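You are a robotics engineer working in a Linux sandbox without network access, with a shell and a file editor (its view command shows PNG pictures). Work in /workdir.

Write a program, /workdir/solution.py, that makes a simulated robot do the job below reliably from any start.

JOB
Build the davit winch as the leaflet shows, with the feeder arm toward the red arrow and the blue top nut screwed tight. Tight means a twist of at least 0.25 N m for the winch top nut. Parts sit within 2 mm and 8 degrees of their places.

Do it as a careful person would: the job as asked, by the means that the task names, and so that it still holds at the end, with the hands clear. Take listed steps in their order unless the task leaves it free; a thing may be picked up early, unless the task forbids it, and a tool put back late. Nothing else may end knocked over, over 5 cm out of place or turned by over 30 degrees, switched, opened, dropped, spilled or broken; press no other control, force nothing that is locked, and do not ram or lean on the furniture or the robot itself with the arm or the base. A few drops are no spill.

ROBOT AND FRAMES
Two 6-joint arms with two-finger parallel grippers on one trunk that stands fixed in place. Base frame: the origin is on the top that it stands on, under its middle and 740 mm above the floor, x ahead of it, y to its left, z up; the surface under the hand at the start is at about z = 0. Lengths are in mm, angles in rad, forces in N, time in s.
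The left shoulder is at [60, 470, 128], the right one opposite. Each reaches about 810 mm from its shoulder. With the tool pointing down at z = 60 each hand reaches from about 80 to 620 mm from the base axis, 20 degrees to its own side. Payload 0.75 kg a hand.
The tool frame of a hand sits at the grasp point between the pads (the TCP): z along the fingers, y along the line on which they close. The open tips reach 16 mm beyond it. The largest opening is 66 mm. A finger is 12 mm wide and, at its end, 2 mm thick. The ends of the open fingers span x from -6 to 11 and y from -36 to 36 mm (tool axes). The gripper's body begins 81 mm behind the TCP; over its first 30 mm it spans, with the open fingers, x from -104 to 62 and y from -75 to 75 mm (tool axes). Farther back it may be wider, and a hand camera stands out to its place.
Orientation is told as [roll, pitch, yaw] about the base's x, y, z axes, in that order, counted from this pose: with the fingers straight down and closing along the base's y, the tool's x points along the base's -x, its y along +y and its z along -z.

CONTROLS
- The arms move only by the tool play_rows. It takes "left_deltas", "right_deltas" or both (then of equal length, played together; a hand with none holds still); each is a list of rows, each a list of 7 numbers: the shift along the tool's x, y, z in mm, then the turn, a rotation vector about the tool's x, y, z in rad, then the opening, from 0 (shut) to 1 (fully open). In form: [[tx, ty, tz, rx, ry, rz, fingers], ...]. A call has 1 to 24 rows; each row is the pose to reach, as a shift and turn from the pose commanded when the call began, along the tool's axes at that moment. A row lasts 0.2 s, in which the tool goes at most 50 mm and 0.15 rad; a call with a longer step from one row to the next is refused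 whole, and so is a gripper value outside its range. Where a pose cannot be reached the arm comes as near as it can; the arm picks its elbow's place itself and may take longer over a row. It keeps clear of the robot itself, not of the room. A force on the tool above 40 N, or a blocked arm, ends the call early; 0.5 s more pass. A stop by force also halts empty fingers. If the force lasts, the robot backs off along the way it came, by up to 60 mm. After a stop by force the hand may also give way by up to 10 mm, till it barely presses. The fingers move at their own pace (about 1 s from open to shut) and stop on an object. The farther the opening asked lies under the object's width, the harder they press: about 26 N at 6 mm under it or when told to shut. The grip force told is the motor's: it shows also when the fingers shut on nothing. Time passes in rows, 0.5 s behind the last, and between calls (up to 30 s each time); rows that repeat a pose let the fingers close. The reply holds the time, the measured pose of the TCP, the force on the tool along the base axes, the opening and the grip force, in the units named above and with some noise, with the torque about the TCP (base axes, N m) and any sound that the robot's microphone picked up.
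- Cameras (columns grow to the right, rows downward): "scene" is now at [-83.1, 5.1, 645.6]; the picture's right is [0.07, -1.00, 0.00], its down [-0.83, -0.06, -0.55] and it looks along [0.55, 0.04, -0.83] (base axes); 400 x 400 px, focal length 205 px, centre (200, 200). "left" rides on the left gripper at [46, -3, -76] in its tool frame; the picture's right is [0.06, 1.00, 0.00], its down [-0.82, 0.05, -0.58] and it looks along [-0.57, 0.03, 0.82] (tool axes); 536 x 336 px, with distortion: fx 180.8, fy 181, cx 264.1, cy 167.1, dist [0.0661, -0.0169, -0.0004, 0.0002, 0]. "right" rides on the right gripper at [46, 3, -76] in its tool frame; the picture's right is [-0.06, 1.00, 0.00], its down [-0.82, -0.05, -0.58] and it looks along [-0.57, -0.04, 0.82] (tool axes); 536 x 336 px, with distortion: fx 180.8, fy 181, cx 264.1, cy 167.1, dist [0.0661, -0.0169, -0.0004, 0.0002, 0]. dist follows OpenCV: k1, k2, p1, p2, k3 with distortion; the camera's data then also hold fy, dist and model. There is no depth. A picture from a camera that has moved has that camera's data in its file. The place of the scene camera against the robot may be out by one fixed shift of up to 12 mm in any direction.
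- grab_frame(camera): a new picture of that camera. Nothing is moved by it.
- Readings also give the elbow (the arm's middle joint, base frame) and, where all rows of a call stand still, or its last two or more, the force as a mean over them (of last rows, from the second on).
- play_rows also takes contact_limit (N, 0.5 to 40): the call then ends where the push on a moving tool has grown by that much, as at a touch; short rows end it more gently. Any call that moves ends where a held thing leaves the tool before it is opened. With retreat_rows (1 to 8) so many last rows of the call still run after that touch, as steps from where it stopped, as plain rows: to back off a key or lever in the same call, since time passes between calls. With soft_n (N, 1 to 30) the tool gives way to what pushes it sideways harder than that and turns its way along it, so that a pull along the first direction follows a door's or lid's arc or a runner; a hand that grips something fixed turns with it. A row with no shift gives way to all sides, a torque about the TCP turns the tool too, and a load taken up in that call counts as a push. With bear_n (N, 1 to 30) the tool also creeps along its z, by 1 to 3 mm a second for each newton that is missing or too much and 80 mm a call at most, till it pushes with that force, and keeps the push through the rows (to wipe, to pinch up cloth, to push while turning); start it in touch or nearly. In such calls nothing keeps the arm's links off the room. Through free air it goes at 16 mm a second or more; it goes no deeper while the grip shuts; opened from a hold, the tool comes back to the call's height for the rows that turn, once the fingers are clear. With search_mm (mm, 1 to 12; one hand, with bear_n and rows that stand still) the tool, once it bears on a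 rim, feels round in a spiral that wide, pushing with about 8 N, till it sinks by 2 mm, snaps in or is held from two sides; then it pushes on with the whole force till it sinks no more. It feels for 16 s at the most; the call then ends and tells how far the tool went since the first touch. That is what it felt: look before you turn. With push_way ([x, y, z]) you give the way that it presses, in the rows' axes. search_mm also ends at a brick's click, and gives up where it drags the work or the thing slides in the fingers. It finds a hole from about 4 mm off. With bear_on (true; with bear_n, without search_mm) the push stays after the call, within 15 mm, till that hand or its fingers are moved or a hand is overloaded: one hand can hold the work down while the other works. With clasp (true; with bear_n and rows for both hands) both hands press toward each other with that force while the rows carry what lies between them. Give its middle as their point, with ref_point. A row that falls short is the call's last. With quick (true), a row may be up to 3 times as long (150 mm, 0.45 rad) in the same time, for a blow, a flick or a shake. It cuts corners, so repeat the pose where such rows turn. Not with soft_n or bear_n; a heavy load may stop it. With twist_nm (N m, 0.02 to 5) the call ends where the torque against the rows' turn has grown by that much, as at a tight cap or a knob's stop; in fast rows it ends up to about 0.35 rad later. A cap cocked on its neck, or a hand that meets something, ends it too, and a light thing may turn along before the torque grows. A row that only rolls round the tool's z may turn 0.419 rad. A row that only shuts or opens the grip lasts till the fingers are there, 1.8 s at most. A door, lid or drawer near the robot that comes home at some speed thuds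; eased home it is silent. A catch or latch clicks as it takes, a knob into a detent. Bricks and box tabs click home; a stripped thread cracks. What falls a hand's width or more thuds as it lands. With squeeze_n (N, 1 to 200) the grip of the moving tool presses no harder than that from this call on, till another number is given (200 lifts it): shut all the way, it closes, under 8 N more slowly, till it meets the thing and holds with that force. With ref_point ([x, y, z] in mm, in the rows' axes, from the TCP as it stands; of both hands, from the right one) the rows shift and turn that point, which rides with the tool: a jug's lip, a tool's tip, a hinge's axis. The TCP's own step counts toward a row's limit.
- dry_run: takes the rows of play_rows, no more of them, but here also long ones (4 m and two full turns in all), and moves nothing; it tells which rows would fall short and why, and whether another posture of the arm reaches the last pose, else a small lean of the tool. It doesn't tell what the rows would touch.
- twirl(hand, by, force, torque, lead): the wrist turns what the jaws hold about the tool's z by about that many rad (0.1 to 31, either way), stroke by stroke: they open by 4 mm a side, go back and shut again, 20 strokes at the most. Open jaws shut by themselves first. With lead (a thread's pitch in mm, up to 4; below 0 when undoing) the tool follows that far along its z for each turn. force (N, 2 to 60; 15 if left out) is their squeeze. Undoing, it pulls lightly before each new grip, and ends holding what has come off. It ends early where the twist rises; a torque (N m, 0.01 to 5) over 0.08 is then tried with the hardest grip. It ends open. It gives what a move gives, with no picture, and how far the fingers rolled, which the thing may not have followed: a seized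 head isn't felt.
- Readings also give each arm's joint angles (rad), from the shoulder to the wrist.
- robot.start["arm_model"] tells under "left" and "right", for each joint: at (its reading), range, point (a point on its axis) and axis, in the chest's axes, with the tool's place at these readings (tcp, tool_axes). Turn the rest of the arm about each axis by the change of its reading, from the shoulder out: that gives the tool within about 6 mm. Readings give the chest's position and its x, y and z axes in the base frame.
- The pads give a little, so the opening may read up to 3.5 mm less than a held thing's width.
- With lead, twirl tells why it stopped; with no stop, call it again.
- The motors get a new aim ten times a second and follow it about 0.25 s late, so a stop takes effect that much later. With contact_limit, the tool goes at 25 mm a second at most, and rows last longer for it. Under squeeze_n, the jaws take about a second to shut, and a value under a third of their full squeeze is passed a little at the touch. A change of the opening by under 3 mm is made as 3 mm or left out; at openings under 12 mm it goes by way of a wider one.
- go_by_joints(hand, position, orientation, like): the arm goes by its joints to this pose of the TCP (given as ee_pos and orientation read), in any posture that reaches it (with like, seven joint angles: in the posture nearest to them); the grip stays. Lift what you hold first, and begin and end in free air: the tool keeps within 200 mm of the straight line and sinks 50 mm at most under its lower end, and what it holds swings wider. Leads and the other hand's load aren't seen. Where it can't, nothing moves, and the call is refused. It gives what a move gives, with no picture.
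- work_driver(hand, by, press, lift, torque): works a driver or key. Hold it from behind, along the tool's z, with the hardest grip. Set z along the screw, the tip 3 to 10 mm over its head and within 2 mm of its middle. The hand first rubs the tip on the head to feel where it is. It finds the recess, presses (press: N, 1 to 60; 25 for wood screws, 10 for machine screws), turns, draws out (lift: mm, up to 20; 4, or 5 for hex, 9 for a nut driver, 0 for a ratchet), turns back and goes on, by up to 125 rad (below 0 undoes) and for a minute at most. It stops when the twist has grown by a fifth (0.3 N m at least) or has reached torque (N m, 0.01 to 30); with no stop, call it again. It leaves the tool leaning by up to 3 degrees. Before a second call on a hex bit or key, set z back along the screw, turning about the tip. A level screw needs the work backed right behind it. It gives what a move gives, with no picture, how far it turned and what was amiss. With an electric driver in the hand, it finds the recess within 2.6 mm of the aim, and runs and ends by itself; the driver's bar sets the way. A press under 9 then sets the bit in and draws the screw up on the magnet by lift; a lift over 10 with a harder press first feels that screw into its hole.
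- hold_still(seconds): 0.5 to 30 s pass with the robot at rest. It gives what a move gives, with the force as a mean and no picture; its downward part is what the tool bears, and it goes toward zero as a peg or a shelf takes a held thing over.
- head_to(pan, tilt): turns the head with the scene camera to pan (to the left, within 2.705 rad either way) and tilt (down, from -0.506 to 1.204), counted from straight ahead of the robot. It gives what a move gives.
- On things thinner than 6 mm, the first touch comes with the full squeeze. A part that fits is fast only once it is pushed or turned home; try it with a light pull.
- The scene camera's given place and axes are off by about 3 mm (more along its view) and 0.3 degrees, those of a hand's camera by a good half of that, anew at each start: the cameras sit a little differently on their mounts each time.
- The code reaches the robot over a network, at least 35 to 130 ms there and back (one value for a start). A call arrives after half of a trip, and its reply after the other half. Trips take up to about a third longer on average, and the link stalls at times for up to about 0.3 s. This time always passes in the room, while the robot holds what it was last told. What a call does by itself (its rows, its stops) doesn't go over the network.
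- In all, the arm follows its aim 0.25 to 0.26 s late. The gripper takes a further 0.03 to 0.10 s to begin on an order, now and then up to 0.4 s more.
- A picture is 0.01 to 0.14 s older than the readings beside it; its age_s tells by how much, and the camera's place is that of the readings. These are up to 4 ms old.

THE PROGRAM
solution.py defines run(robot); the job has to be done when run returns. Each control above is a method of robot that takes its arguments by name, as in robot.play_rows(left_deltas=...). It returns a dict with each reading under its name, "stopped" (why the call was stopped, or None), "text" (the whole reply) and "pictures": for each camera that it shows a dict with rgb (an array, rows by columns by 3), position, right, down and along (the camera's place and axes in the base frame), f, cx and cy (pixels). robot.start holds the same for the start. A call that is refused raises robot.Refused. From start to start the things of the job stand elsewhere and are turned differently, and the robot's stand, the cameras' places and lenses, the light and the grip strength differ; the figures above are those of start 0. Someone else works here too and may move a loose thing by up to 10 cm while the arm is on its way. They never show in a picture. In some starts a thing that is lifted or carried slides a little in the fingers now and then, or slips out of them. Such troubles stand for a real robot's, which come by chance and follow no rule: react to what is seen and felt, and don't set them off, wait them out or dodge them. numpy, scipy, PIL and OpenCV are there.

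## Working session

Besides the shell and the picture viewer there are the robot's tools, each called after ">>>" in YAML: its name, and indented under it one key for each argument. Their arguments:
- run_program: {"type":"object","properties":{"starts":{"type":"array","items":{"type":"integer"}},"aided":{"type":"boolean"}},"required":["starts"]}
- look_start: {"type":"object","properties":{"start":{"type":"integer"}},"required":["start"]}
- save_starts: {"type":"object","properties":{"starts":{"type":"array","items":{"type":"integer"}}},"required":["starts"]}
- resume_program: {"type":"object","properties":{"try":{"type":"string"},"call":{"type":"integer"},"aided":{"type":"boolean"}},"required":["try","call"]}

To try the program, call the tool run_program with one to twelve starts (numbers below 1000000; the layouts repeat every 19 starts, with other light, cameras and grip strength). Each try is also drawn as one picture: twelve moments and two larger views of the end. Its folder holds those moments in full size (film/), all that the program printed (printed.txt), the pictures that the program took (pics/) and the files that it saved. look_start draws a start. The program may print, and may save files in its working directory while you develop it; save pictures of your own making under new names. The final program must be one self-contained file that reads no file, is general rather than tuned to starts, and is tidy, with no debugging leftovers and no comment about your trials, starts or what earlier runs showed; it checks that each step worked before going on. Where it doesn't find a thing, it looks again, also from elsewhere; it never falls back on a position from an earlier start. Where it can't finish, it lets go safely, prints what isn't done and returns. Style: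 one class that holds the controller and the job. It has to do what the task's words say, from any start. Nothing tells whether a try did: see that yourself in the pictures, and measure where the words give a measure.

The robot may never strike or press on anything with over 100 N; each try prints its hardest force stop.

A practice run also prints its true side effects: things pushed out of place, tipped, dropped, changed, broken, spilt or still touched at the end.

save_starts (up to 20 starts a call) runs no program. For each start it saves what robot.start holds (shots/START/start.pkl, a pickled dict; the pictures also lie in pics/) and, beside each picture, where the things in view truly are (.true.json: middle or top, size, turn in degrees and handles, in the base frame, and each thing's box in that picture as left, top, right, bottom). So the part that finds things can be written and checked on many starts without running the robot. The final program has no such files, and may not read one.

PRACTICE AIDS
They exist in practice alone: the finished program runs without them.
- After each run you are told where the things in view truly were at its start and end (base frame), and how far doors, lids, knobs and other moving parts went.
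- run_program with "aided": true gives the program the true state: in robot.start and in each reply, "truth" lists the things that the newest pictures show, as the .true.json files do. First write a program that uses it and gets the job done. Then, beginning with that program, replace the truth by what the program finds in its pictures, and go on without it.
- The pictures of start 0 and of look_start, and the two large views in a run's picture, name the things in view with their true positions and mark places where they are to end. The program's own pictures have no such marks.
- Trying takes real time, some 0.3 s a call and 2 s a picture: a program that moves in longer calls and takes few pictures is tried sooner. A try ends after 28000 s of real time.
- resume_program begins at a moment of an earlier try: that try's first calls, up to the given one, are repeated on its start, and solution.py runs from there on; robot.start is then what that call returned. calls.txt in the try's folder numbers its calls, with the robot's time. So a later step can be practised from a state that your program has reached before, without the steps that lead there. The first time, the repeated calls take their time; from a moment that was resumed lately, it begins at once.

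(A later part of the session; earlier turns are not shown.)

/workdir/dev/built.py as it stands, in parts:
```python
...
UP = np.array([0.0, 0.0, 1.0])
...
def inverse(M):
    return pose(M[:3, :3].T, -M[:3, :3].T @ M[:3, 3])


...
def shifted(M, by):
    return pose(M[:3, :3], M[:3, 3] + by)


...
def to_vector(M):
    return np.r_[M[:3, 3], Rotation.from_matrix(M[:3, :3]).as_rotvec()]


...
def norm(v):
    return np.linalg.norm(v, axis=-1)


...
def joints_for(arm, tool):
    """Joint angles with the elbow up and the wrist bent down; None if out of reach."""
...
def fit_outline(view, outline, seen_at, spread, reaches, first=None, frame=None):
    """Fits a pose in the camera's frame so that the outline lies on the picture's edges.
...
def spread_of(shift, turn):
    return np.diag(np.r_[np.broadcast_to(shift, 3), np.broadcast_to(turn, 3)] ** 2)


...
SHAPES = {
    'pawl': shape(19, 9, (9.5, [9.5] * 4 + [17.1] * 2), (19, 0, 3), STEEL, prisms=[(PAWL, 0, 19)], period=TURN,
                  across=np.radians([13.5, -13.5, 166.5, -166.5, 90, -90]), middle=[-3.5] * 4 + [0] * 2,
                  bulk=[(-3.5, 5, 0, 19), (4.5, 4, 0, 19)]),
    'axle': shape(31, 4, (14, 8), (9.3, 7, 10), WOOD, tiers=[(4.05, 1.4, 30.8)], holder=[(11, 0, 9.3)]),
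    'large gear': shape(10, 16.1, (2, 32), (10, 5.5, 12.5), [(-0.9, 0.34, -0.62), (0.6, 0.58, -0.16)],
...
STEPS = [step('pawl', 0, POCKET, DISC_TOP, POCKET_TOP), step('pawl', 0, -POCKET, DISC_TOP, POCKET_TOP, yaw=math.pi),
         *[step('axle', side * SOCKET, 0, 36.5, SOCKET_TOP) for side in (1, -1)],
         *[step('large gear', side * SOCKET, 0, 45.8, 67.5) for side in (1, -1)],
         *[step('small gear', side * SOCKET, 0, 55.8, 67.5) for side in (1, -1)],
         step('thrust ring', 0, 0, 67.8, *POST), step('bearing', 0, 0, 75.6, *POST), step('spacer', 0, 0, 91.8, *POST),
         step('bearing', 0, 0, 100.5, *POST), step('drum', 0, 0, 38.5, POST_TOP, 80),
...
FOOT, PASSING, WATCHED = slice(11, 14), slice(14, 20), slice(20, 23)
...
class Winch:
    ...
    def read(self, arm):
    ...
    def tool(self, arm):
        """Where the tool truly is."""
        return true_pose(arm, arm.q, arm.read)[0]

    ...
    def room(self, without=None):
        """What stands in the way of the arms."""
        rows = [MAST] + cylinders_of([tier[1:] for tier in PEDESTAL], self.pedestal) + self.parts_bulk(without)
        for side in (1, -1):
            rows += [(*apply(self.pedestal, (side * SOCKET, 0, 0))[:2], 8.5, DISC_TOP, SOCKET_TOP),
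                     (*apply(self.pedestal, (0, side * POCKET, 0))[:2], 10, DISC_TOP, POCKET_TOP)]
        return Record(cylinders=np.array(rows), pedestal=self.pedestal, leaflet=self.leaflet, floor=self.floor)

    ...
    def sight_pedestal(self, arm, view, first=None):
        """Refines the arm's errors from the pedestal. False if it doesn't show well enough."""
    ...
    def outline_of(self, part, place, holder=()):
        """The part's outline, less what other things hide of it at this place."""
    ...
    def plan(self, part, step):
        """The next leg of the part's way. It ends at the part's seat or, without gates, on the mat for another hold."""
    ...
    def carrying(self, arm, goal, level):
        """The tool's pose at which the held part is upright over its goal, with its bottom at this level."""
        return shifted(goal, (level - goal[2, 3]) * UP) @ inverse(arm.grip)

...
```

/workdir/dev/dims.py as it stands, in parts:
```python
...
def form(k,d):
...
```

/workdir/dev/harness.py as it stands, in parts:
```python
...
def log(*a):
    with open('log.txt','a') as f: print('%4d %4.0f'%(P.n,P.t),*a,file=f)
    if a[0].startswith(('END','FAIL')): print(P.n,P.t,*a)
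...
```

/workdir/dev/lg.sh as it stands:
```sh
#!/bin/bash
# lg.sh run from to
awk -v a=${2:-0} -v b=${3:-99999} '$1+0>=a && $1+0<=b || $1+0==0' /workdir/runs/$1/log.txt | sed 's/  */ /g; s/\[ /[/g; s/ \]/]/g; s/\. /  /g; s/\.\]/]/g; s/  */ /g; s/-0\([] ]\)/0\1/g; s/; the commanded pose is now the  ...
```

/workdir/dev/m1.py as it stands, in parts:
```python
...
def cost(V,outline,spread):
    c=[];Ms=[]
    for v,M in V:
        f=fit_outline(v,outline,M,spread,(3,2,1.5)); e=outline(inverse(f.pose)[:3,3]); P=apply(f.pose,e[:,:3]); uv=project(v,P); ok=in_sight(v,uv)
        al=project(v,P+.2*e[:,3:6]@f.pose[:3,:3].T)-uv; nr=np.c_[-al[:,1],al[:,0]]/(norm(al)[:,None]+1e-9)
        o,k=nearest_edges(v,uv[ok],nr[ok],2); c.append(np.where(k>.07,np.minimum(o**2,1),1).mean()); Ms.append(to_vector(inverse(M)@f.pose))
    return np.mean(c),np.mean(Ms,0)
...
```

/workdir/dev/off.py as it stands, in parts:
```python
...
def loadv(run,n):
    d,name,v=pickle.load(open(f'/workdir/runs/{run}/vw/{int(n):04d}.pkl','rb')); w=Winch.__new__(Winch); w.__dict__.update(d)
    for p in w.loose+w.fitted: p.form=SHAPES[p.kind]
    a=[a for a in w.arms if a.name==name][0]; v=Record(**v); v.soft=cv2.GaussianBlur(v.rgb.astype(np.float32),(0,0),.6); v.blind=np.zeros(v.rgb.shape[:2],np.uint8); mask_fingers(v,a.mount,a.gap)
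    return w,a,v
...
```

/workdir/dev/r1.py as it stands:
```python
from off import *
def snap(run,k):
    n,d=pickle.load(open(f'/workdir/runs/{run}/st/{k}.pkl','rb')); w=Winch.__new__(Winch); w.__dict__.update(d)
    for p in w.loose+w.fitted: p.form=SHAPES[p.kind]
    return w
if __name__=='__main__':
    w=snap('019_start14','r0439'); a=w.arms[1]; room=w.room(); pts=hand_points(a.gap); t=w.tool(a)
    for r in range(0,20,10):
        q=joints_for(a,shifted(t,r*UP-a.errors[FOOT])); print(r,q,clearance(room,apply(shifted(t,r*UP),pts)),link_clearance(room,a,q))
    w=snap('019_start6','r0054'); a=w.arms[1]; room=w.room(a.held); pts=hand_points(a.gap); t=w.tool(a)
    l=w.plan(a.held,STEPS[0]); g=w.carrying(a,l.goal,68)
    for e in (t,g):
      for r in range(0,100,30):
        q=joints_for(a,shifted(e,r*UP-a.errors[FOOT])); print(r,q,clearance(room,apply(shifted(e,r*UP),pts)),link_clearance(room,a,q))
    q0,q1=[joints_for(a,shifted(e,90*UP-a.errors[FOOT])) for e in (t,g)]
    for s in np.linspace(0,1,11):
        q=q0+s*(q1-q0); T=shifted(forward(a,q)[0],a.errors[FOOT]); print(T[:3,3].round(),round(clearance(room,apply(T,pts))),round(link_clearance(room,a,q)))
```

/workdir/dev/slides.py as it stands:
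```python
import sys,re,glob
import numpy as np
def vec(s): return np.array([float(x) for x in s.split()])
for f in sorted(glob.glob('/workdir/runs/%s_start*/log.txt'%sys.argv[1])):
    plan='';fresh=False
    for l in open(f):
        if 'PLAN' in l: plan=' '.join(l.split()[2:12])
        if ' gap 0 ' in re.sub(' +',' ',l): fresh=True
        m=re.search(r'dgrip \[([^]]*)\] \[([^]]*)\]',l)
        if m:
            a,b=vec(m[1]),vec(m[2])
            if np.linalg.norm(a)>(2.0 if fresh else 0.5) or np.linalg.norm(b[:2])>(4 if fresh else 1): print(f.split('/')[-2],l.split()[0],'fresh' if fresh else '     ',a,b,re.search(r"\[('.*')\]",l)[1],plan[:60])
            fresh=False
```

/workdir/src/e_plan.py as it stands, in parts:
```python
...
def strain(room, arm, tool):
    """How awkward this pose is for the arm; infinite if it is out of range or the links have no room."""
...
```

View /tmp/m1.png

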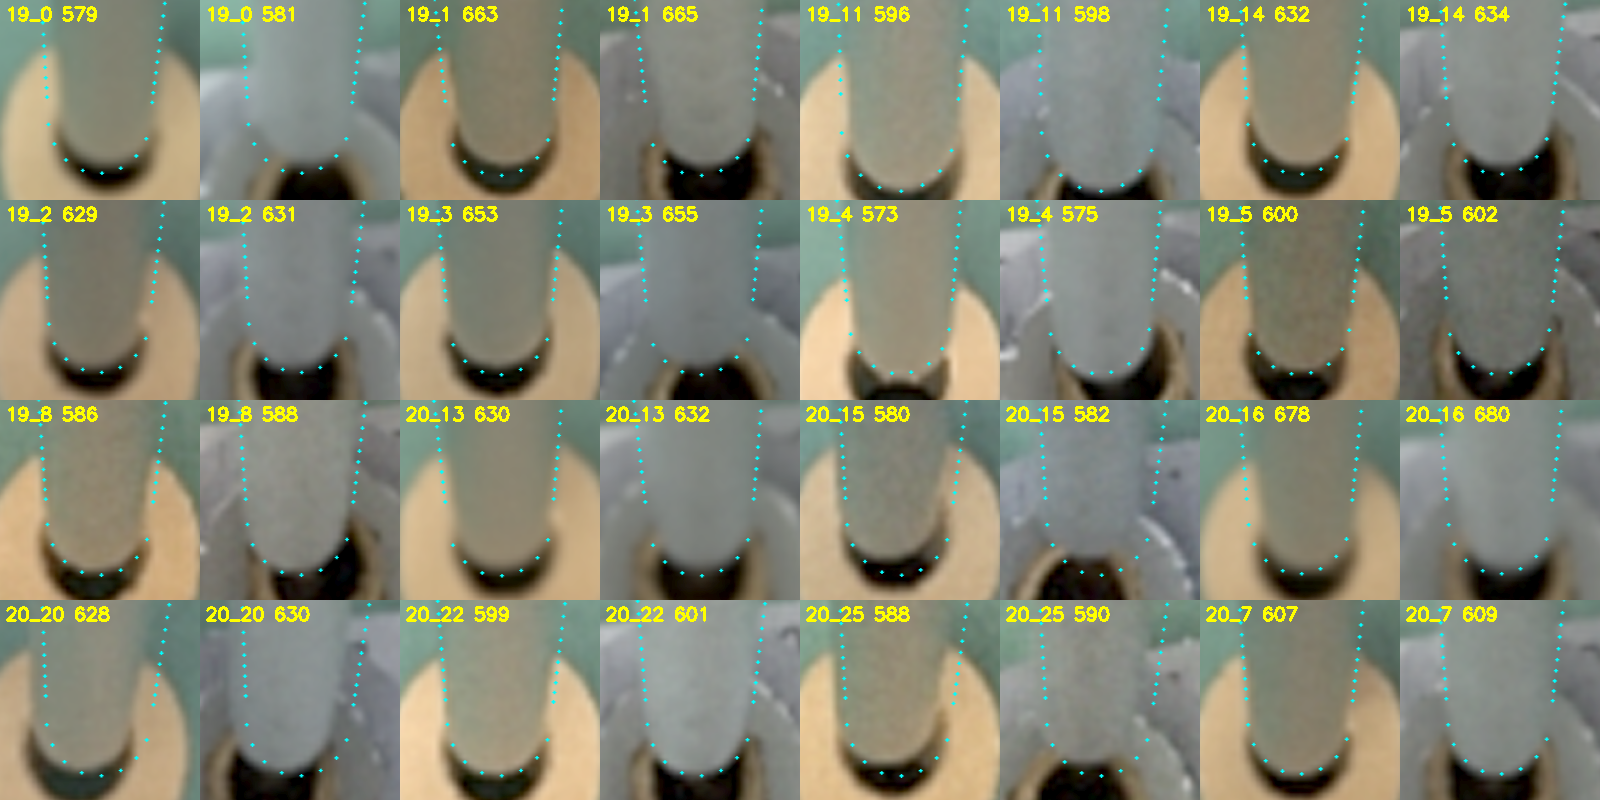

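```bash
cd /workdir/dev; cat > q.py <<'E'
from r1 import *
w=snap('020_start9','r0097'); a=w.arms[1]; room=w.room(a.held); t=w.tool(a)
for r in range(0,60,10):
    q=joints_for(a,shifted(t,r*UP-a.errors[FOOT])); print(r,q,strain(room,a,shifted(t,r*UP)))
print(a.q,a.errors[:14],t)
g=w.carrying(a,w.goal,36)
for r in range(0,70,10):
    q=joints_for(a,shifted(g,r*UP-a.errors[FOOT])); print(r,q,strain(room,a,shifted(g,r*UP)))
E
python3 q.py; python3 stats.py 020; grep -h "UNSEEN\|RETRY\|SOUND\|PRESS\|SETBACK\|TIGHT" /workdir/runs/020_start*/log.txt | cut -c1-150; grep -h " SEEN spindle" /workdir/runs/0{19,20}_start*/log.txt | cut -c1-60
```

```text
0 [ 0.79  1.16  0.35  0.78  1.61 -1.58] inf
10 None inf
20 None inf
30 None inf
40 None inf
50 None inf
[ 0.78  1.19  0.29  0.77  1.6  -1.47] [ 0.    0.   -0.    0.01  0.03 -0.09  0.   -0.    0.    0.   -0.   10.39  3.1   0.34] [[  0.54  -0.68  -0.49 394.15]
 [ -0.46  -0.73   0.5   56.66]
 [ -0.7   -0.04  -0.71  68.1 ]
 [  0.     0.     0.     1.  ]]
0 [ 0.79  1.06  0.56  0.76  1.53 -1.61] 0.8881646166248798
10 [ 0.79  1.06  0.53  0.76  1.55 -1.59] 0.9936172850776128
20 [ 0.79  1.06  0.5   0.76  1.57 -1.56] 1.13857385497556
30 [ 0.79  1.06  0.46  0.76  1.6  -1.54] 1.343864845804247
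40 [ 0.79  1.07  0.4   0.76  1.63 -1.51] 1.6536975645787844
50 [ 0.79  1.1   0.32  0.76  1.67 -1.47] 2.2096409873206233
60 None inf
pawl 16 felt [('15', '33', 1), ('16', '39', 1), ('16', '88', 1), ('25', '31', 1), ('7', '31', 1), ('9', '33', 1), ('9', '72', 1)] F>24 []
    support ['0.69/36', '0.71/37', '0.73/38', '0.77/40'] z -0.7 1.0 lowers [4, 4, 4, 4, 4, 4, 4, 4, 4, 5, 5, 5, 5, 5, 5, 5]
pawl relay 8 felt [] F>24 []
axle 14 felt [] F>24 []
    support ['0.52/22', '0.67/28', '0.79/33', '0.81/34'] z -0.8 0.2 lowers [4, 4, 4, 4, 4, 5, 5, 5, 5, 5, 5, 5, 5, 5]
large gear 14 felt [] F>24 []
    support ['0.55/36', '0.72/47', '0.73/48', '0.74/49'] z -0.4 0.6 lowers [5, 5, 5, 6, 6, 6, 6, 6, 6, 6, 6, 6, 6, 6]
small gear 15 felt [] F>24 []
    support ['0.69/37', '0.72/39', '0.74/40', '0.76/41'] z -1.0 1.3 lowers [0, 4, 4, 4, 5, 5, 5, 5, 5, 5, 5, 5, 5, 5, 5]
thrust ring 8 felt [('20', '299', 1), ('25', '284', 1), ('7', '280', 1)] F>24 []
    support ['0.64/51', '0.68/54', '0.71/57', '0.74/59'] z -0.1 0.5 lowers [0, 8, 9, 9, 10, 10, 10, 10]
bearing 15 felt [('16', '465', 1), ('22', '411', 1), ('25', '399', 1), ('7', '409', 1)] F>24 [('13', '433', 26), ('16', '465', 25), ('20', '422', 24), ('22', '411', 25), ('25', '399', 26)]
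    support ['0.66/51', '0.69/54', '0.70/57', '0.72/58'] z -1.5 -0.2 lowers [0, 6, 8, 9, 9, 9, 9, 10, 10, 10, 10, 10, 10, 11, 12]
spacer 7 felt [] F>24 [('16', '428', 25), ('22', '372', 25), ('25', '362', 25)]
    support ['0.50/35', '0.51/35', '0.53/37', '0.56/39'] z 0.4 1.4 lowers [9, 9, 9, 9, 9, 10, 11]
drum 7 felt [('7', '449', 1)] F>24 [('22', '443', 24)]
    support ['0.58/65', '0.60/67', '0.61/68', '0.63/70'] z -0.2 0.7 lowers [10, 10, 10, 10, 10, 11, 11]
black jaw 7 felt [('25', '475', 1)] F>24 []
    support ['0.61/94', '0.64/98', '0.67/103', '0.67/104'] z -0.1 0.7 lowers [9, 9, 9, 10, 10, 10, 10]
grey jaw 8 felt [] F>24 []
    support ['0.48/64', '0.54/74', '0.56/78', '0.60/76'] z -1.5 0.8 lowers [0, 8, 8, 9, 9, 9, 10, 10]
feeder arm 7 felt [('13', '585', 1), ('15', '539', 1), ('16', '631', 1), ('7', '564', 1)] F>24 []
    support ['0.62/50', '0.65/53', '0.67/54', '0.70/57'] z -0.6 1.1 lowers [5, 6, 6, 6, 7, 7, 7]
spindle 7 felt [('15', '569', 1), ('16', '665', 1), ('25', '577', 1)] F>24 []
    support ['0.49/21', '0.53/23', '0.63/27', '0.67/29'] z -0.7 1.7 lowers [5, 5, 6, 6, 6, 6, 7]
top nut 7 felt [] F>24 [('16', '723', 26), ('22', '639', 25)]
    support ['0.45/33', '0.49/36', '0.63/46', '0.70/51'] z -1.2 1.8 lowers [5, 5, 5, 5, 5, 5, 5]
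top nut relay 6 felt [] F>24 []
small gear relay 2 felt [] F>24 []
  82  176 SETBACK pawl the part is not where it was
 171  298 UNSEEN axle 0.43/18 [-0.1  0.1 -0.3] ped 0.89/125 odd 0.4 d [-0.   0.1 -0.2]
 675  893 UNSEEN top nut 0.40/29 [ 0.5  0.5 -1.2] ped none 1.00
 726  971 TIGHT True [0.29 0.11 0.16 0.31 0.41 0.45] gap 37.8
 603  766 UNSEEN spindle 0.00/0 [-0.   0.1 -0.3] ped 0.84/31 odd 0.3 d [-0.   0.1 -0.1]
 636  809 SOUND heard thud
 700  894 TIGHT True [0.47] gap 38.7
 289  430 SETBACK small gear the part is not where it was
 804 1085 TIGHT True [0.31 0.19 0.24 0.36 0.47] gap 37.7
 292  417 SETBACK thrust ring it is not where it was
 545  716 SETBACK grey jaw it slipped out of the fingers
 741  948 TIGHT True [0.38 0.6 ] gap 37.8
 720  937 TIGHT True [0.48] gap 37.6
 606  789 SOUND heard thud
 609  792 UNSEEN spindle 0.35/15 [ 0.3 -0.1  0.1] ped none 1.00
 710  924 TIGHT True [0.2  0.2  0.29 0.37 0.42] gap 37.6
 325  496 SETBACK bearing the part is not where it was
 727 1020 TIGHT True [0.42 0.5 ] gap 38.9
  70  145 UNSEEN pawl 0.31/16 [0.3 0.8 0.3] ped 0.85/115 odd 0.6 d [-0.2  0.  -0.1]
  97  197 RETRY gate 43.2
  97  197 SETBACK pawl out of reach
 597  846 SEEN spindle 0.67/30 [-0.1  0.2 -0.4] ped 1.00/41 
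 682  958 SEEN spindle 0.82/37 [-0.1 -0.1 -1. ] ped 1.00/36 
 612  790 SEEN spindle 0.56/25 [-0.  -0.1 -0.1] ped none 1.0
 651  893 SEEN spindle 0.78/35 [-0.1 -0.1  0.1] ped 1.00/39 
 647  916 SEEN spindle 0.73/33 [-0.   0.2  0.3] ped 1.00/43 
 671  890 SEEN spindle 0.67/30 [0.  0.1 0.1] ped 1.00/36 odd
 591  825 SEEN spindle 0.83/38 [-0.1 -0.2 -0.6] ped 1.00/36 
 619  873 SEEN spindle 0.78/36 [-0.   0.1 -0.1] ped 1.00/35 
 604  838 SEEN spindle 0.80/36 [-0.1 -0.1 -1.1] ped 1.00/38 
 648  864 SEEN spindle 0.67/29 [-0.   0.1  0.4] ped 1.00/34 
 605  768 SEEN spindle 0.49/21 [-0.2 -0.3  0.4] ped 1.00/47 
 697  931 SEEN spindle 0.63/27 [-0.1  0.1  0. ] ped 1.00/37 
 646  819 SEEN spindle 0.84/36 [ 0.  -0.  -0.7] ped 0.97/36 
 617  790 SEEN spindle 0.72/31 [-0.  0. -0.] ped 1.00/34 odd
 611  794 SEEN spindle 0.53/23 [ 0.4 -0.6  1.7] ped 1.00/48 
 623  882 SEEN spindle 0.84/36 [ 0.  -0.1  0.1] ped 1.00/36 
```

```bash
cd /workdir/dev; cat > feels.py <<'E'
import sys,re,glob
for f in sorted(g for r in sys.argv[1:] for g in glob.glob('/workdir/runs/%s_start*/log.txt'%r)):
    L=[re.sub(' +',' ',l) for l in open(f)]
    for i,l in enumerate(L):
        if 'PLAN' in l: plan=re.search(r'PLAN (.*) cost.*(tilt .*) from',l); plan=plan[1]+' '+plan[2]
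        if 'FELT' in l:
            low=[x for x in L[i-8:i] if ' lower ' in x][-2:]; w=[x for x in L[i-2:i+2] if ' watch ' in x][-1]
            print('%-45s'%plan,f.split('/')[-2][1:].replace('start',''),l.split()[0],' | '.join(re.search(r'lower (.*?\]).* F (.*)',x)[1] for x in low),'=>',re.search(r'off (\[.*?\])',w)[1])
E
python3 feels.py 019 020 | sort | sed 's/\[ /[/g'
```

```text
axle left tilt 28.0 yaw -70.0 -74.8           19_5 124 50.7 -> 48.7 [-2. 1.3] | 40.2 -> 43.7 [1.2 -0.9] => [1.4 -3.7 -1.5]
axle left tilt 28.0 yaw -70.0 -74.9           19_14 136 47.2 -> 46.2 [1.1 -0.1] | 40.2 -> 43.9 [0.9 -1.3] => [0.2 -1.2 -0.1]
axle left tilt 28.0 yaw -70.0 -75.0           19_2 137 47.2 -> 46.8 [-0.4 1.6] | 40.2 -> 44.4 [0.7 0.3] => [1.1 -4.2 -1.5]
axle left tilt 28.0 yaw -70.0 -75.1           19_8 141 50.7 -> 49.0 [-1.3 0.4] | 40.2 -> 43.9 [-0.4 -1.6] => [0.6 -1.9 -0.4]
axle right tilt 20.0 yaw 30.0 64.6            19_4 145 47.2 -> 46.4 [-3.3 -1.7] | 40.2 -> 43.3 [0.8 1.1] => [1.9 1.1 1.5]
bearing left tilt 0.0 yaw 20.0 -55.0          19_2 442 143.0 -> 143.7 [-0. -0.4] | 136.0 -> 140.2 [0.6 0.2] => [1.5 0.2 -0.8]
bearing left tilt 20.0 yaw -80.0 -54.5        19_0 346 156.0 -> 156.9 [-1.2 0.6] | 148.0 -> 152.0 [-1.2 0.5] => [0.1 -1.6 6.8]
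bearing right tilt 28.0 yaw -180.0 65.2       20_7 443 143.0 -> 145.7 [-0.2 -0.5] | 136.0 -> 139.5 [-1. -0.3] => [-1.6 -0.3 0.1]
bearing right tilt 28.0 yaw 120.0 65.0        20_16 497 143.0 -> 146.4 [-0.8 0.2] | 136.0 -> 139.2 [-0.7 1. ] => [-1. 1.3 0.3]
bearing right tilt 28.0 yaw 120.0 65.0        20_22 437 156.0 -> 154.8 [0.4 0.1] | 148.0 -> 151.3 [-0.8 0.4] => [-1.2 1.9 -0.5]
bearing right tilt 28.0 yaw 120.0 65.0        20_25 429 143.0 -> 142.0 [-0.7 0.3] | 136.0 -> 139.1 [-0.3 0.9] => [-1.1 1.3 -0.6]
bearing right tilt 28.0 yaw 120.0 65.5        19_0 425 143.0 -> 143.7 [-0.8 0.7] | 136.0 -> 139.6 [0.1 1.4] => [-0.7 1.2 -0.3]
black jaw left tilt 28.0 yaw -30.0 -55.0      20_25 507 143.0 -> 143.9 [0.6 -0.4] | 136.0 -> 141.8 [0.8 -0.4] => [0.6 -0.5 0.3]
drum left tilt 10.0 yaw -30.0 -54.8           20_7 482 82.0 -> 84.5 [0.8 -0.3] | 75.0 -> 78.3 [0.4 -0.3] => [1.7 -1. 2. ]
feeder arm left tilt 10.0 yaw 16.2 15.2       20_7 590 156.0 -> 155.2 [0.3 0.1] | 148.0 -> 151.9 [0.4 -0.3] => [1.1 -1. -0.5]
feeder arm left tilt 10.0 yaw 17.9 15.2       20_13 613 155.0 -> 156.9 [0.2 0.1] | 148.0 -> 151.4 [0.3 -0.2] => [0.9 -0. -0.2]
feeder arm left tilt 10.0 yaw 18.6 15.5       20_15 563 163.0 -> 163.6 [-0.5 1. ] | 156.0 -> 160.4 [-0.6 0.4] => [1.3 -1.2 -0.4]
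feeder arm left tilt 20.0 yaw 14.6 15.0       20_16 659 155.0 -> 158.4 [-1.5 0.6] | 148.0 -> 158.8 [-1.2 0.2] => [1.8 -1.2 -0.1]
grey jaw left tilt 36.0 yaw -30.0 -65.1       19_8 539 156.0 -> 156.9 [-2. 0.8] | 148.0 -> 151.1 [0.2 -0.4] => [0.7 -0.4 -0.6]
large gear right tilt 28.0 yaw -47.8 64.4     19_5 211 72.1 -> 68.5 [-2.7 2.2] | 61.6 -> 66.9 [1.3 -0.6] => [-0.2 0.3 0.2]
large gear right tilt 28.0 yaw 154.2 64.3     19_3 219 72.1 -> 69.9 [2.4 3.4] | 61.6 -> 67.4 [-1.7 1.5] => [-1.6 0.4 -0.2]
large gear right tilt 28.0 yaw 154.2 64.4     19_1 281 68.6 -> 67.6 [2.1 -2.8] | 61.6 -> 67.6 [-0.9 -0.1] => [-1.7 1. -0.3]
pawl right tilt 36.0 yaw -119.6 58.5          20_16 112 48.7 -> 46.6 [1.4 1.3] | 38.2 -> 43.8 [-0.5 0.3] => [-0.4 0.1 2.2]
pawl right tilt 36.0 yaw -120.6 58.6          19_14 105 45.2 -> 46.8 [-0.1 -0.4] | 38.2 -> 41.5 [-1. -0.5] => [-1.5 -0.9 0. ]
pawl right tilt 36.0 yaw -122.5 58.6          19_1 98 45.2 -> 44.7 [1.3 -0.5] | 38.2 -> 41.5 [0.5 -1.1] => [-1.9 -1. -0. ]
pawl right tilt 36.0 yaw -51.3 135.2          19_5 86 45.2 -> 44.6 [-1.9 1.3] | 38.2 -> 43.0 [-4.3 0.9] => [-0.5 -1.5 5.6]
pawl right tilt 36.0 yaw -51.3 135.2          19_5 95 48.7 -> 36.2 [1.5 -0.7] | 38.2 -> 45.4 [1. 2.5] => [0.6 -1.6 -0. ]
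pawl right tilt 36.0 yaw 30.0 31.5            19_2 57 45.2 -> 44.8 [-0.6 0.4] | 38.2 -> 41.3 [1.1 0.3] => [2.4 -0.6 2.3]
pawl right tilt 36.0 yaw 30.6 31.5            20_25 54 48.7 -> 43.7 [-1.2 -0. ] | 38.2 -> 42.1 [2.4 0.3] => [2.5 -0.3 0.5]
pawl right tilt 36.0 yaw 30.7 31.5            20_16 62 48.7 -> 46.3 [-0.5 0.5] | 38.2 -> 41.5 [1.1 1.3] => [3.8 -1.2 -0. ]
pawl right tilt 36.0 yaw 31.1 31.6            20_9 64 45.2 -> 45.7 [-0.2 -0.4] | 38.2 -> 41.7 [0.7 0. ] => [2.2 -0.7 -0.8]
pawl right tilt 36.0 yaw 31.1 32.0            20_15 56 45.2 -> 46.1 [-0.2 0.2] | 38.2 -> 42.5 [0.5 0.2] => [2.2 -0.4 0.4]
pawl right tilt 36.0 yaw 31.4 31.5            19_11 59 45.2 -> 43.2 [-0.8 0.2] | 38.2 -> 42.2 [0.8 1.1] => [2.6 0. 0.1]
pawl right tilt 36.0 yaw 32.2 31.6            19_14 53 45.2 -> 48.5 [2. 1.6] | 38.2 -> 41.5 [1.4 0.2] => [2.8 -0.2 0.5]
pawl right tilt 36.0 yaw 32.2 31.7            19_5 57 48.7 -> 46.2 [-1.8 0.3] | 38.2 -> 41.4 [0.3 -0.1] => [2.2 -0.8 -0.1]
pawl right tilt 36.0 yaw 32.6 31.4            19_8 55 45.2 -> 42.5 [-1.5 -1.9] | 38.2 -> 41.5 [1. -0.2] => [2.4 -0.5 -0.2]
pawl right tilt 36.0 yaw 32.7 31.7            20_7 54 48.7 -> 45.5 [-1.8 -0.6] | 38.2 -> 41.6 [1. 0.1] => [1.3 -0.6 0. ]
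pawl right tilt 44.0 yaw -41.3 134.6          19_4 84 45.2 -> 41.8 [1. -0.4] | 38.2 -> 41.9 [-1.2 0.5] => [-0.5 -6.6 1. ]
pawl right tilt 44.0 yaw -44.4 135.1          20_9 97 45.2 -> 44.2 [0.5 0.5] | 38.2 -> 44.0 [-4.7 0.3] => [-8.7 -1.1 6.6]
spacer right tilt 28.0 yaw -170.0 65.2        19_5 400 163.0 -> 162.0 [2. -0.3] | 156.0 -> 160.8 [0.6 -0.3] => [-0.3 0.1 0.3]
spindle left tilt 10.0 yaw -70.0 -54.5        20_15 599 73.5 -> 89.5 [2. -3.9] | 70.5 -> 79.9 [-0.5 1.8] => [-0.5 1.9 0.1]
spindle left tilt 10.0 yaw -70.0 -55.0        20_16 691 163.0 -> 162.7 [-0.7 1.3] | 156.0 -> 160.4 [-0.2 0.7] => [-0.8 1.5 0.5]
spindle left tilt 10.0 yaw -70.0 -55.0        20_25 601 163.0 -> 162.1 [-0.5 1.5] | 156.0 -> 159.2 [-0.5 0.7] => [1.7 -3.2 81.1]
spindle left tilt 10.0 yaw -80.0 -54.8        19_5 612 163.0 -> 160.2 [-0.1 1.6] | 156.0 -> 159.7 [0.6 0.8] => [-0.4 0.7 0.4]
thrust ring left tilt 20.0 yaw -20.0 -84.8    20_7 315 143.0 -> 143.2 [-0.5 0.4] | 136.0 -> 139.2 [-0.1 -0. ] => [0.5 -0.5 -0.1]
thrust ring left tilt 20.0 yaw -20.0 -85.0    20_25 311 163.0 -> 164.2 [-0.1 -1.1] | 156.0 -> 159.2 [-0.5 2.2] => [-0.7 0. 77. ]
thrust ring right tilt 28.0 yaw 170.0 65.2    20_20 335 143.0 -> 142.5 [0. -0.1] | 136.0 -> 140.2 [-0.2 0.1] => [-0.2 0.4 0.1]
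```

```bash
cd /workdir/dev; cat > s5.py <<'E'
from off import *
import re,collections,os,multiprocessing as mp
def test(w,a,v,part,place,top,yaw=.01):
    full=w.outline_of(part,place)
    def out(e):
        x=full(e); return x[x[:,2]>part.form.height-top]
    ex=inverse(v.camera)@place
    f=fit_outline(v,out,ex,spread_of((.7,.7,2),(.01,.01,yaw)),(5,4,3,2,1.5)); off=to_vector(inverse(ex)@f.pose)
    return f.support*(norm(off[:2])<2.5 and abs(off[2])<3),f.count
def one(run):
    L=open(f'/workdir/runs/{run}/log.txt').read().split('\n'); k=-1; out=[]
    for l in L:
        m=re.search(r'SNAP (\d\d)$',l)
        if m: k=int(m[1])
        if re.search(r' (UN)?SEEN ',l):
            n=int(l.split()[0]); w,a,v=loadv(run,n); w.sight_pedestal(a,v)
            part=[p for p in w.loose if p.kind==STEPS[k].kind and norm((p.place-w.goal)[:3,3])<1]
            if not part: continue
            part=part[0]; truth=not((run,k) in (('020_start15',16),('020_start25',16),('019_start1',2)))
            out.append((part.kind,truth,run,n,[test(w,a,v,part,w.goal,*t) for t in VAR]))
            if k<17 and truth:
                st=STEPS[k+1]; nxt=Record(kind=st.kind,form=SHAPES[st.kind],holder=[],place=w.pedestal@st.seat)
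                out.append((st.kind,False,run,n,[test(w,a,v,nxt,nxt.place,*t) for t in VAR]))
    return out
VAR=[(200,),(200,.06),(9,.06),(4,.06)]
if __name__=='__main__':
    runs=[f.split('/')[-2] for r in sys.argv[1:] for f in sorted(glob.glob('/workdir/runs/%s_start*/log.txt'%r))]
    with mp.Pool(2) as p: R=sum(p.map(one,runs),[])
    pickle.dump(R,open('/tmp/s5.pkl','wb'))
    for kind in SHAPES:
        print(kind)
        for i,t in enumerate(VAR):
            pos=sorted(r[4][i] for r in R if r[0]==kind and r[1]); neg=sorted(r[4][i] for r in R if r[0]==kind and not r[1])
            print('   ',t,'pos',' '.join('%.2f/%d'%x for x in pos[:4]),'med %.2f/%d'%pos[len(pos)//2],' neg',' '.join('%.2f/%d'%x for x in neg[-4:]))
E
time OMP_NUM_THREADS=1 python3 s5.py 019 020
```

```text
pawl
    (200,) pos 0.31/16 0.63/33 0.63/33 0.65/34 med 0.83/43  neg 0.63/33 0.64/29 0.67/30 0.69/36
    (200, 0.06) pos 0.60/31 0.63/33 0.63/33 0.63/33 med 0.83/43  neg 0.64/27 0.65/28 0.67/29 0.69/29
    (9, 0.06) pos 0.60/29 0.60/29 0.62/30 0.62/30 med 0.85/41  neg 0.66/27 0.68/28 0.70/28 0.73/30
    (4, 0.06) pos 0.57/23 0.62/25 0.62/25 0.65/26 med 0.85/34  neg 0.64/25 0.67/24 0.76/28 0.78/29
axle
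    (200,) pos 0.43/18 0.48/20 0.52/22 0.67/28 med 0.83/35  neg 0.33/3 0.33/14 0.35/6 0.36/15
    (200, 0.06) pos 0.43/18 0.45/19 0.52/22 0.67/28 med 0.83/35  neg 0.33/3 0.35/6 0.36/15 0.36/15
    (9, 0.06) pos 0.67/16 0.67/16 0.71/17 0.71/17 med 0.88/21  neg 0.08/1 0.27/4 0.42/10 0.42/10
    (4, 0.06) pos 0.50/9 0.67/12 0.72/13 0.72/13 med 0.89/16  neg 0.00/0 0.38/3 0.39/7 0.50/9
large gear
    (200,) pos 0.55/36 0.59/39 0.65/42 0.66/43 med 0.82/54  neg 0.00/0 0.00/0 0.00/0 0.00/0
    (200, 0.06) pos 0.58/38 0.59/39 0.64/42 0.71/47 med 0.82/54  neg 0.00/0 0.00/0 0.00/0 0.00/0
    (9, 0.06) pos 0.58/38 0.59/39 0.64/42 0.71/47 med 0.82/54  neg 0.00/0 0.00/0 0.00/0 0.00/0
    (4, 0.06) pos 0.58/38 0.59/39 0.64/42 0.71/47 med 0.82/54  neg 0.00/0 0.00/0 0.00/0 0.00/0
small gear
    (200,) pos 0.52/28 0.65/36 0.67/37 0.69/37 med 0.81/44  neg 0.00/0 0.00/0 0.00/0 0.00/0
    (200, 0.06) pos 0.56/30 0.64/35 0.67/37 0.69/37 med 0.81/44  neg 0.00/0 0.00/0 0.00/0 0.00/0
    (9, 0.06) pos 0.56/30 0.64/35 0.67/37 0.69/37 med 0.81/44  neg 0.00/0 0.00/0 0.00/0 0.00/0
    (4, 0.06) pos 0.56/30 0.64/35 0.67/37 0.69/37 med 0.81/44  neg 0.00/0 0.00/0 0.00/0 0.00/0
thrust ring
    (200,) pos 0.64/51 0.66/54 0.68/54 0.68/54 med 0.74/59  neg 0.24/12 0.24/12 0.26/13 0.31/16
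    (200, 0.06) pos 0.64/51 0.66/54 0.68/54 0.70/56 med 0.74/59  neg 0.24/12 0.24/12 0.24/12 0.31/16
    (9, 0.06) pos 0.64/51 0.66/54 0.68/54 0.70/56 med 0.74/59  neg 0.24/12 0.24/12 0.24/12 0.31/16
    (4, 0.06) pos 0.64/36 0.64/36 0.66/38 0.66/37 med 0.68/39  neg 0.32/11 0.32/11 0.32/11 0.34/12
bearing
    (200,) pos 0.63/46 0.66/51 0.67/53 0.69/56 med 0.76/60  neg 0.24/19 0.25/20 0.25/20 0.28/22
    (200, 0.06) pos 0.63/46 0.65/50 0.70/56 0.70/57 med 0.76/61  neg 0.24/19 0.25/20 0.27/21 0.29/23
    (9, 0.06) pos 0.54/28 0.59/33 0.59/33 0.59/33 med 0.75/41  neg 0.29/16 0.31/17 0.33/18 0.33/18
    (4, 0.06) pos 0.62/31 0.62/31 0.64/32 0.66/33 med 0.78/39  neg 0.32/16 0.35/17 0.37/18 0.37/18
spacer
    (200,) pos 0.50/35 0.51/35 0.53/37 0.53/37 med 0.60/42  neg 0.54/37 0.55/37 0.59/40 0.62/42
    (200, 0.06) pos 0.50/35 0.51/35 0.54/38 0.54/38 med 0.60/42  neg 0.54/37 0.57/39 0.57/39 0.59/40
    (9, 0.06) pos 0.48/25 0.52/27 0.52/27 0.57/29 med 0.60/31  neg 0.46/23 0.47/24 0.47/24 0.47/24
    (4, 0.06) pos 0.50/24 0.50/24 0.50/24 0.53/25 med 0.58/28  neg 0.43/20 0.43/20 0.45/21 0.47/22
drum
    (200,) pos 0.58/65 0.59/65 0.60/67 0.61/68 med 0.64/71  neg 0.35/40 0.36/39 0.47/46 0.56/57
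    (200, 0.06) pos 0.59/66 0.59/65 0.60/67 0.62/69 med 0.64/72  neg 0.38/41 0.39/45 0.49/48 0.55/56
    (9, 0.06) pos 0.79/63 0.79/63 0.79/64 0.80/64 med 0.82/66  neg 0.39/32 0.41/33 0.42/32 0.42/30
    (4, 0.06) pos 0.78/56 0.79/57 0.81/59 0.82/59 med 0.82/60  neg 0.45/28 0.46/32 0.47/34 0.48/31
black jaw
    (200,) pos 0.61/94 0.63/97 0.64/98 0.65/101 med 0.71/109  neg 0.14/20 0.14/20 0.15/21 0.17/23
    (200, 0.06) pos 0.61/93 0.64/98 0.65/100 0.67/103 med 0.71/108  neg 0.14/19 0.14/20 0.16/22 0.16/23
    (9, 0.06) pos 0.58/50 0.60/52 0.61/52 0.63/54 med 0.66/56  neg 0.13/11 0.16/13 0.17/14 0.17/14
    (4, 0.06) pos 0.62/38 0.65/39 0.66/40 0.67/41 med 0.72/44  neg 0.20/12 0.22/13 0.22/13 0.27/16
grey jaw
    (200,) pos 0.48/64 0.51/68 0.54/74 0.54/75 med 0.60/76  neg 0.23/30 0.23/31 0.24/31 0.31/41
    (200, 0.06) pos 0.50/67 0.51/67 0.55/75 0.55/76 med 0.60/83  neg 0.23/30 0.24/31 0.24/32 0.28/38
    (9, 0.06) pos 0.50/59 0.56/65 0.56/66 0.56/66 med 0.58/64  neg 0.23/27 0.24/26 0.25/28 0.27/30
    (4, 0.06) pos 0.66/43 0.67/43 0.69/44 0.69/45 med 0.72/46  neg 0.33/21 0.34/22 0.34/22 0.35/23
feeder arm
    (200,) pos 0.62/50 0.64/52 0.65/53 0.67/54 med 0.72/58  neg 0.24/17 0.25/18 0.26/19 0.28/20
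    (200, 0.06) pos 0.67/54 0.67/54 0.69/56 0.70/57 med 0.74/60  neg 0.26/19 0.28/20 0.29/21 0.31/22
    (9, 0.06) pos 0.67/54 0.67/54 0.69/56 0.70/57 med 0.74/60  neg 0.26/19 0.28/20 0.29/21 0.31/22
    (4, 0.06) pos 0.66/51 0.66/51 0.68/52 0.68/52 med 0.74/57  neg 0.26/18 0.28/19 0.29/20 0.30/20
spindle
    (200,) pos 0.63/27 0.67/29 0.67/29 0.67/29 med 0.79/34  neg 0.40/17 0.49/21 0.53/23 0.53/23
    (200, 0.06) pos 0.67/29 0.67/29 0.67/29 0.70/30 med 0.77/34  neg 0.40/17 0.47/20 0.53/23 0.56/24
    (9, 0.06) pos 0.65/20 0.68/21 0.71/22 0.71/22 med 0.81/25  neg 0.48/15 0.48/15 0.48/15 0.55/17
    (4, 0.06) pos 0.64/16 0.68/17 0.72/18 0.72/18 med 0.80/20  neg 0.44/11 0.44/11 0.44/11 0.64/16
top nut
    (200,) pos 0.40/29 0.45/33 0.49/36 0.63/46 med 0.74/54  neg 0.33/23 0.34/23 0.34/23 0.39/23
    (200, 0.06) pos 0.59/43 0.66/48 0.68/50 0.68/50 med 0.79/58  neg 0.33/23 0.35/24 0.37/22 0.38/25
    (9, 0.06) pos 0.59/43 0.66/48 0.68/50 0.68/50 med 0.79/58  neg 0.33/23 0.35/24 0.37/22 0.38/25
    (4, 0.06) pos 0.59/43 0.66/48 0.68/50 0.68/50 med 0.79/58  neg 0.33/23 0.35/24 0.37/22 0.38/25
real	1m12.890s
user	2m15.898s
sys	0m0.618s
```

```bash
cd /workdir; grep -H "slipped" runs/0*/log.txt | cut -c1-120; dev/lg.sh 020_start20 532 566 | grep -v found; cd dev; python3 slides.py 020 | grep -v "fresh"
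```

```text
runs/019_start2/log.txt: 548  805 SETBACK grey jaw it slipped out of the fingers
runs/020_start20/log.txt: 545  716 SETBACK grey jaw it slipped out of the fingers
 532 700 gap 52.6 -> 53.1 0.0
 533 702 straight z 171.2 miss [0.3 0.1 -0.9] [0 0.1 0.1] F [1.4, -2.4, -5.4]
 534 702 SEEN black jaw 0.67/103 [0.9 -0.5 0.3] ped 0.64/39 odd 0.3 d [0 -0.1 0]
 534 702 SNAP 14
 534 702 PLAN grey jaw left cost 3.5 link 16 tilt 36.0 yaw -30.0 -64.8 from [622 191] to [360 86 131] 0.8s
 535 706 travel left [618 194 80] miss [1.4 1.5 1]
 536 706 part 0.69/95 odd 0.9 at [621.9 193.3] -0.0 moved [0.3 2] arm [0.1 0 0.5] | ped none 0.00
 537 708 straight z 48.0 miss [-0.6 -0.3 0.3] [-0.3 0 0.1] F [1.4, -0.6, 4.4]
 537 708 nudge z 37.0 miss [-0.6 -0.3 0.3] [-0.3 0 0.1]
 538 708 part 0.60/98 odd 0.7 at [622.2 193.1] -0.0 moved [0.3 -0.2] arm [0.1 -0.1 0.4] | ped none 0.00
 539 710 nudge z 25.4 miss [-0.3 1.2 -0.7] [0.4 0.2 0]
 540 710 part 0.63/95 odd 1.2 at [621.9 193.3] -0.0 moved [-0.2 0.2] arm [-0.2 0.1 -0.4] | ped none 0.00
 541 711 nudge z 21.4 miss [0.2 0.1 1.5] [0 0.3 0.1]
 542 711 part 0.70/103 odd 1.3 at [621.8 193.3] -0.0 moved [-0.1 0] arm [-0.1 0.1 -0.2] | ped none 0.00
 543 713 gap 0 -> 45.4 33.2
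 544 716  {} |  5 (left hand): the held thing left the tool | 
 545 716 regain left [-1.3 0.3 -4.9] 
 545 716 straight z 48.8 miss [-1 -0.1 -3.6] [0.1 0.2 -0.1] F [0.2, 0.0, 3.5]
 545 716 watch ['0.00/0'] dgrip [0 0 0] [0 0 0] off [151.9 237.5 -110.2] [0 0.1 34.8] | 
 545 716 SETBACK grey jaw it slipped out of the fingers
 545 716 SNAP r0545
 546 718 gap 10.0 -> 9.9 0.0
 547 719 straight z 73.6 miss [0.4 0.9 -0.3] [0.3 -0.1 0.2] F [2.4, -0.4, -6.8]
 550 723 travel left [521 131 159] miss [0.2 0.1 3.5]
 551 723 left ped none 0.00
 551 723 RECOVERED False
 551 723 PLAN grey jaw left cost 3.3 link 17 tilt 36.0 yaw -30.0 -64.8 from [621 194] to [360 86 131] 0.7s
 552 726 travel left [617 196 80] miss [0.1 -0.2 0.1]
 553 726 part 0.72/100 odd 1.0 at [621.2 193.8] -0.0 moved [0.3 -0.3] arm [0.2 -0.1 0.6] | ped none 0.00
 554 728 straight z 48.0 miss [0.3 0.3 0.4] [0 -0.1 0.3] F [1.6, -0.7, 4.4]
 554 728 nudge z 37.0 miss [0.3 0.3 0.4] [0 -0.1 0.3]
 555 728 part 0.53/86 odd 0.3 at [621.5 193.9] -0.0 moved [0.3 0.1] arm [0 -0.1 0.2] | ped none 0.00
 556 730 nudge z 25.4 miss [-0.2 0.5 1.2] [0 -0.2 0.3]
 557 730 part 0.61/92 odd 1.5 at [621.6 193.4] -0.0 moved [0.1 -0.5] arm [-0.2 0 -0.2] | ped none 0.00
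 558 731 nudge z 21.4 miss [-0.6 0.9 2.1] [0 -0.2 0.3]
 559 731 part 0.65/97 odd 1.9 at [621.3 193.8] -0.0 moved [-0.3 0.4] arm [-0.2 0 -0.2] | ped none 0.00
 560 732 nudge z 21.1 miss [-0.5 0.9 0.7] [0.2 0 0.3]
 561 732 part 0.64/94 odd 1.2 at [621.2 193.9] -0.0 moved [-0.1 0.1] arm [-0.1 0 0] | ped none 0.00
 562 735 gap 0 -> 45.4 32.6
 563 736 straight z 48.4 miss [-0.7 -0.1 -1.4] [0.2 0.1 -0.1] F [3.0, -1.0, -6.9]
 564 736 watch ['0.19/23', '0.66/82'] dgrip [0.9 -0.1 0] [0 -0.5 0] off [152.7 237.6 -108.4] [-0.1 -0.7 34.3] | ped none 0.00
 565 740 travel left [358 89 210] miss [-1.5 0.2 -1.7]
 566 740 watch ['0.77/96', '0.74/93'] dgrip [0 0 0] [0 0 0] off [-0.9 -0.6 52.4] [0 0.5 0.1] | ped none 1.00
020_start13 374       [0.1 0.  0.3] [-0.  -1.2  0. ] '0.51/43', '0.63/54' PLAN bearing left cost 1.9 link 39 tilt 20.0 yaw
020_start15 129       [ 0.7  0.  -0. ] [ 0.   0.4 -0. ] '0.58/14', '0.75/18' PLAN axle left cost 1.2 link 31 tilt 28.0 yaw
020_start15 330       [-0.2 -0.   0.2] [ 0.  -1.2 -0. ] '0.59/47', '0.68/54' PLAN bearing left cost 1.9 link 35 tilt 20.0 yaw
020_start15 582       [-1.   0.1  0.2] [-0.  -0.4  0. ] '0.42/27', '0.52/34' PLAN spindle left cost 3.3 link 77 tilt 10.0 yaw
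020_start15 586       [ 1.8 -0.  -0.2] [-0.  1.  0.] '0.54/35', '0.69/45' PLAN spindle left cost 3.3 link 77 tilt 10.0 yaw
020_start16 103       [1.3 0.2 0.3] [0.1 0.1 0.1] '0.39/16', '0.69/29' PLAN pawl right cost 4.6 link 57 tilt 36.0 yaw
020_start16 105       [0.5 0.1 0.1] [ 0. -0.  0.] '0.57/24', '0.67/28' PLAN pawl right cost 4.6 link 57 tilt 36.0 yaw
020_start16 270       [-0.   0.   0.1] [2.2 0.2 4.1] '0.58/26', '0.85/39' PLAN small gear left cost 4.1 link 25 tilt 28.0
020_start16 406       [-0.3  0.1  0.5] [-0.  -1.3  0. ] '0.55/46', '0.69/57' PLAN bearing left cost 1.9 link 27 tilt 20.0 yaw
020_start16 543       [ 0.7 -0.   3.7] [-0. -0.  0.] '0.15/18', '0.55/69' PLAN drum left cost 0.0 link 79 tilt 10.0 yaw
020_start16 648       [ 0.1  0.  -0.5] [-0.   0.5 -0.1] '0.55/52', '0.64/61' PLAN feeder arm left cost 4.1 link 34 tilt 20.0
020_start16 716       [-0.3 -0.   0. ] [-1.2  0.7 -1.2] '0.43/25', '0.80/47' PLAN top nut left cost 16.4 link 2 tilt 44.0
020_start16 748       [-0.5  0.  -0.9] [ 0.  0. -0.] '0.29/17', '0.64/36' PLAN top nut right cost 0.9 link 253 tilt 28.0
020_start20 94       [-0.5  0.1  0.3] [-0.  -0.6  0. ] '0.60/24', '0.97/39' PLAN pawl right cost 4.6 link 56 tilt 36.0 yaw
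020_start20 510       [2.1 0.  2.4] [-0.  1.  0.] '0.17/25', '0.71/108' PLAN black jaw left cost 0.9 link 22 tilt 28.0
020_start22 106       [-0.6  0.  -0.8] [-0.  0.  0.] '0.24/4', '0.69/11' PLAN pawl right cost 4.6 link 49 tilt 36.0 yaw
020_start22 124       [ 0.6  0.1 -0.1] [-0.   0.2  0. ] '0.52/11', '0.68/15' PLAN axle left cost 2.3 link 22 tilt 36.0 yaw
020_start22 601       [-0.   0.2 -0.7] [-0.   0.6  0. ] '0.48/31', '0.66/43' PLAN spindle left cost 3.3 link 73 tilt 10.0 yaw
020_start25 416       [-0.2 -0.   0.5] [ 0.  -0.6 -0. ] '0.73/57', '0.83/65' PLAN bearing right cost 2.9 link 108 tilt 28.0 yaw
020_start25 471       [-0.3 -0.1 -1. ] [-0.1  0.1  0. ] '0.20/19', '0.65/61' PLAN drum left cost 0.0 link 83 tilt 10.0 yaw
020_start25 594       [ 2.1  0.  -1.4] [-0.   1.8 -0. ] '0.40/26', '0.52/33' PLAN spindle left cost 3.3 link 77 tilt 10.0 yaw
020_start25 596       [ 1.   0.  -0.4] [-0.   0.7 -0. ] '0.47/30', '0.61/40' PLAN spindle left cost 3.3 link 77 tilt 10.0 yaw
020_start7 315       [-0.4 -0.  -0.9] [ 0.  0. -0.] '0.33/18', '0.65/34' PLAN thrust ring left cost 0.9 link 39 tilt 20.0
020_start7 424       [-0.2  0.1  0.5] [ 0.  -0.6  0. ] '0.65/52', '0.76/61' PLAN bearing right cost 2.9 link 245 tilt 28.0 yaw
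020_start9 86       [0.1 0.  0.6] [-0.  -0.6 -0. ] '0.58/29', '0.66/33' PLAN pawl right cost 6.6 link 95 tilt 44.0 yaw
```

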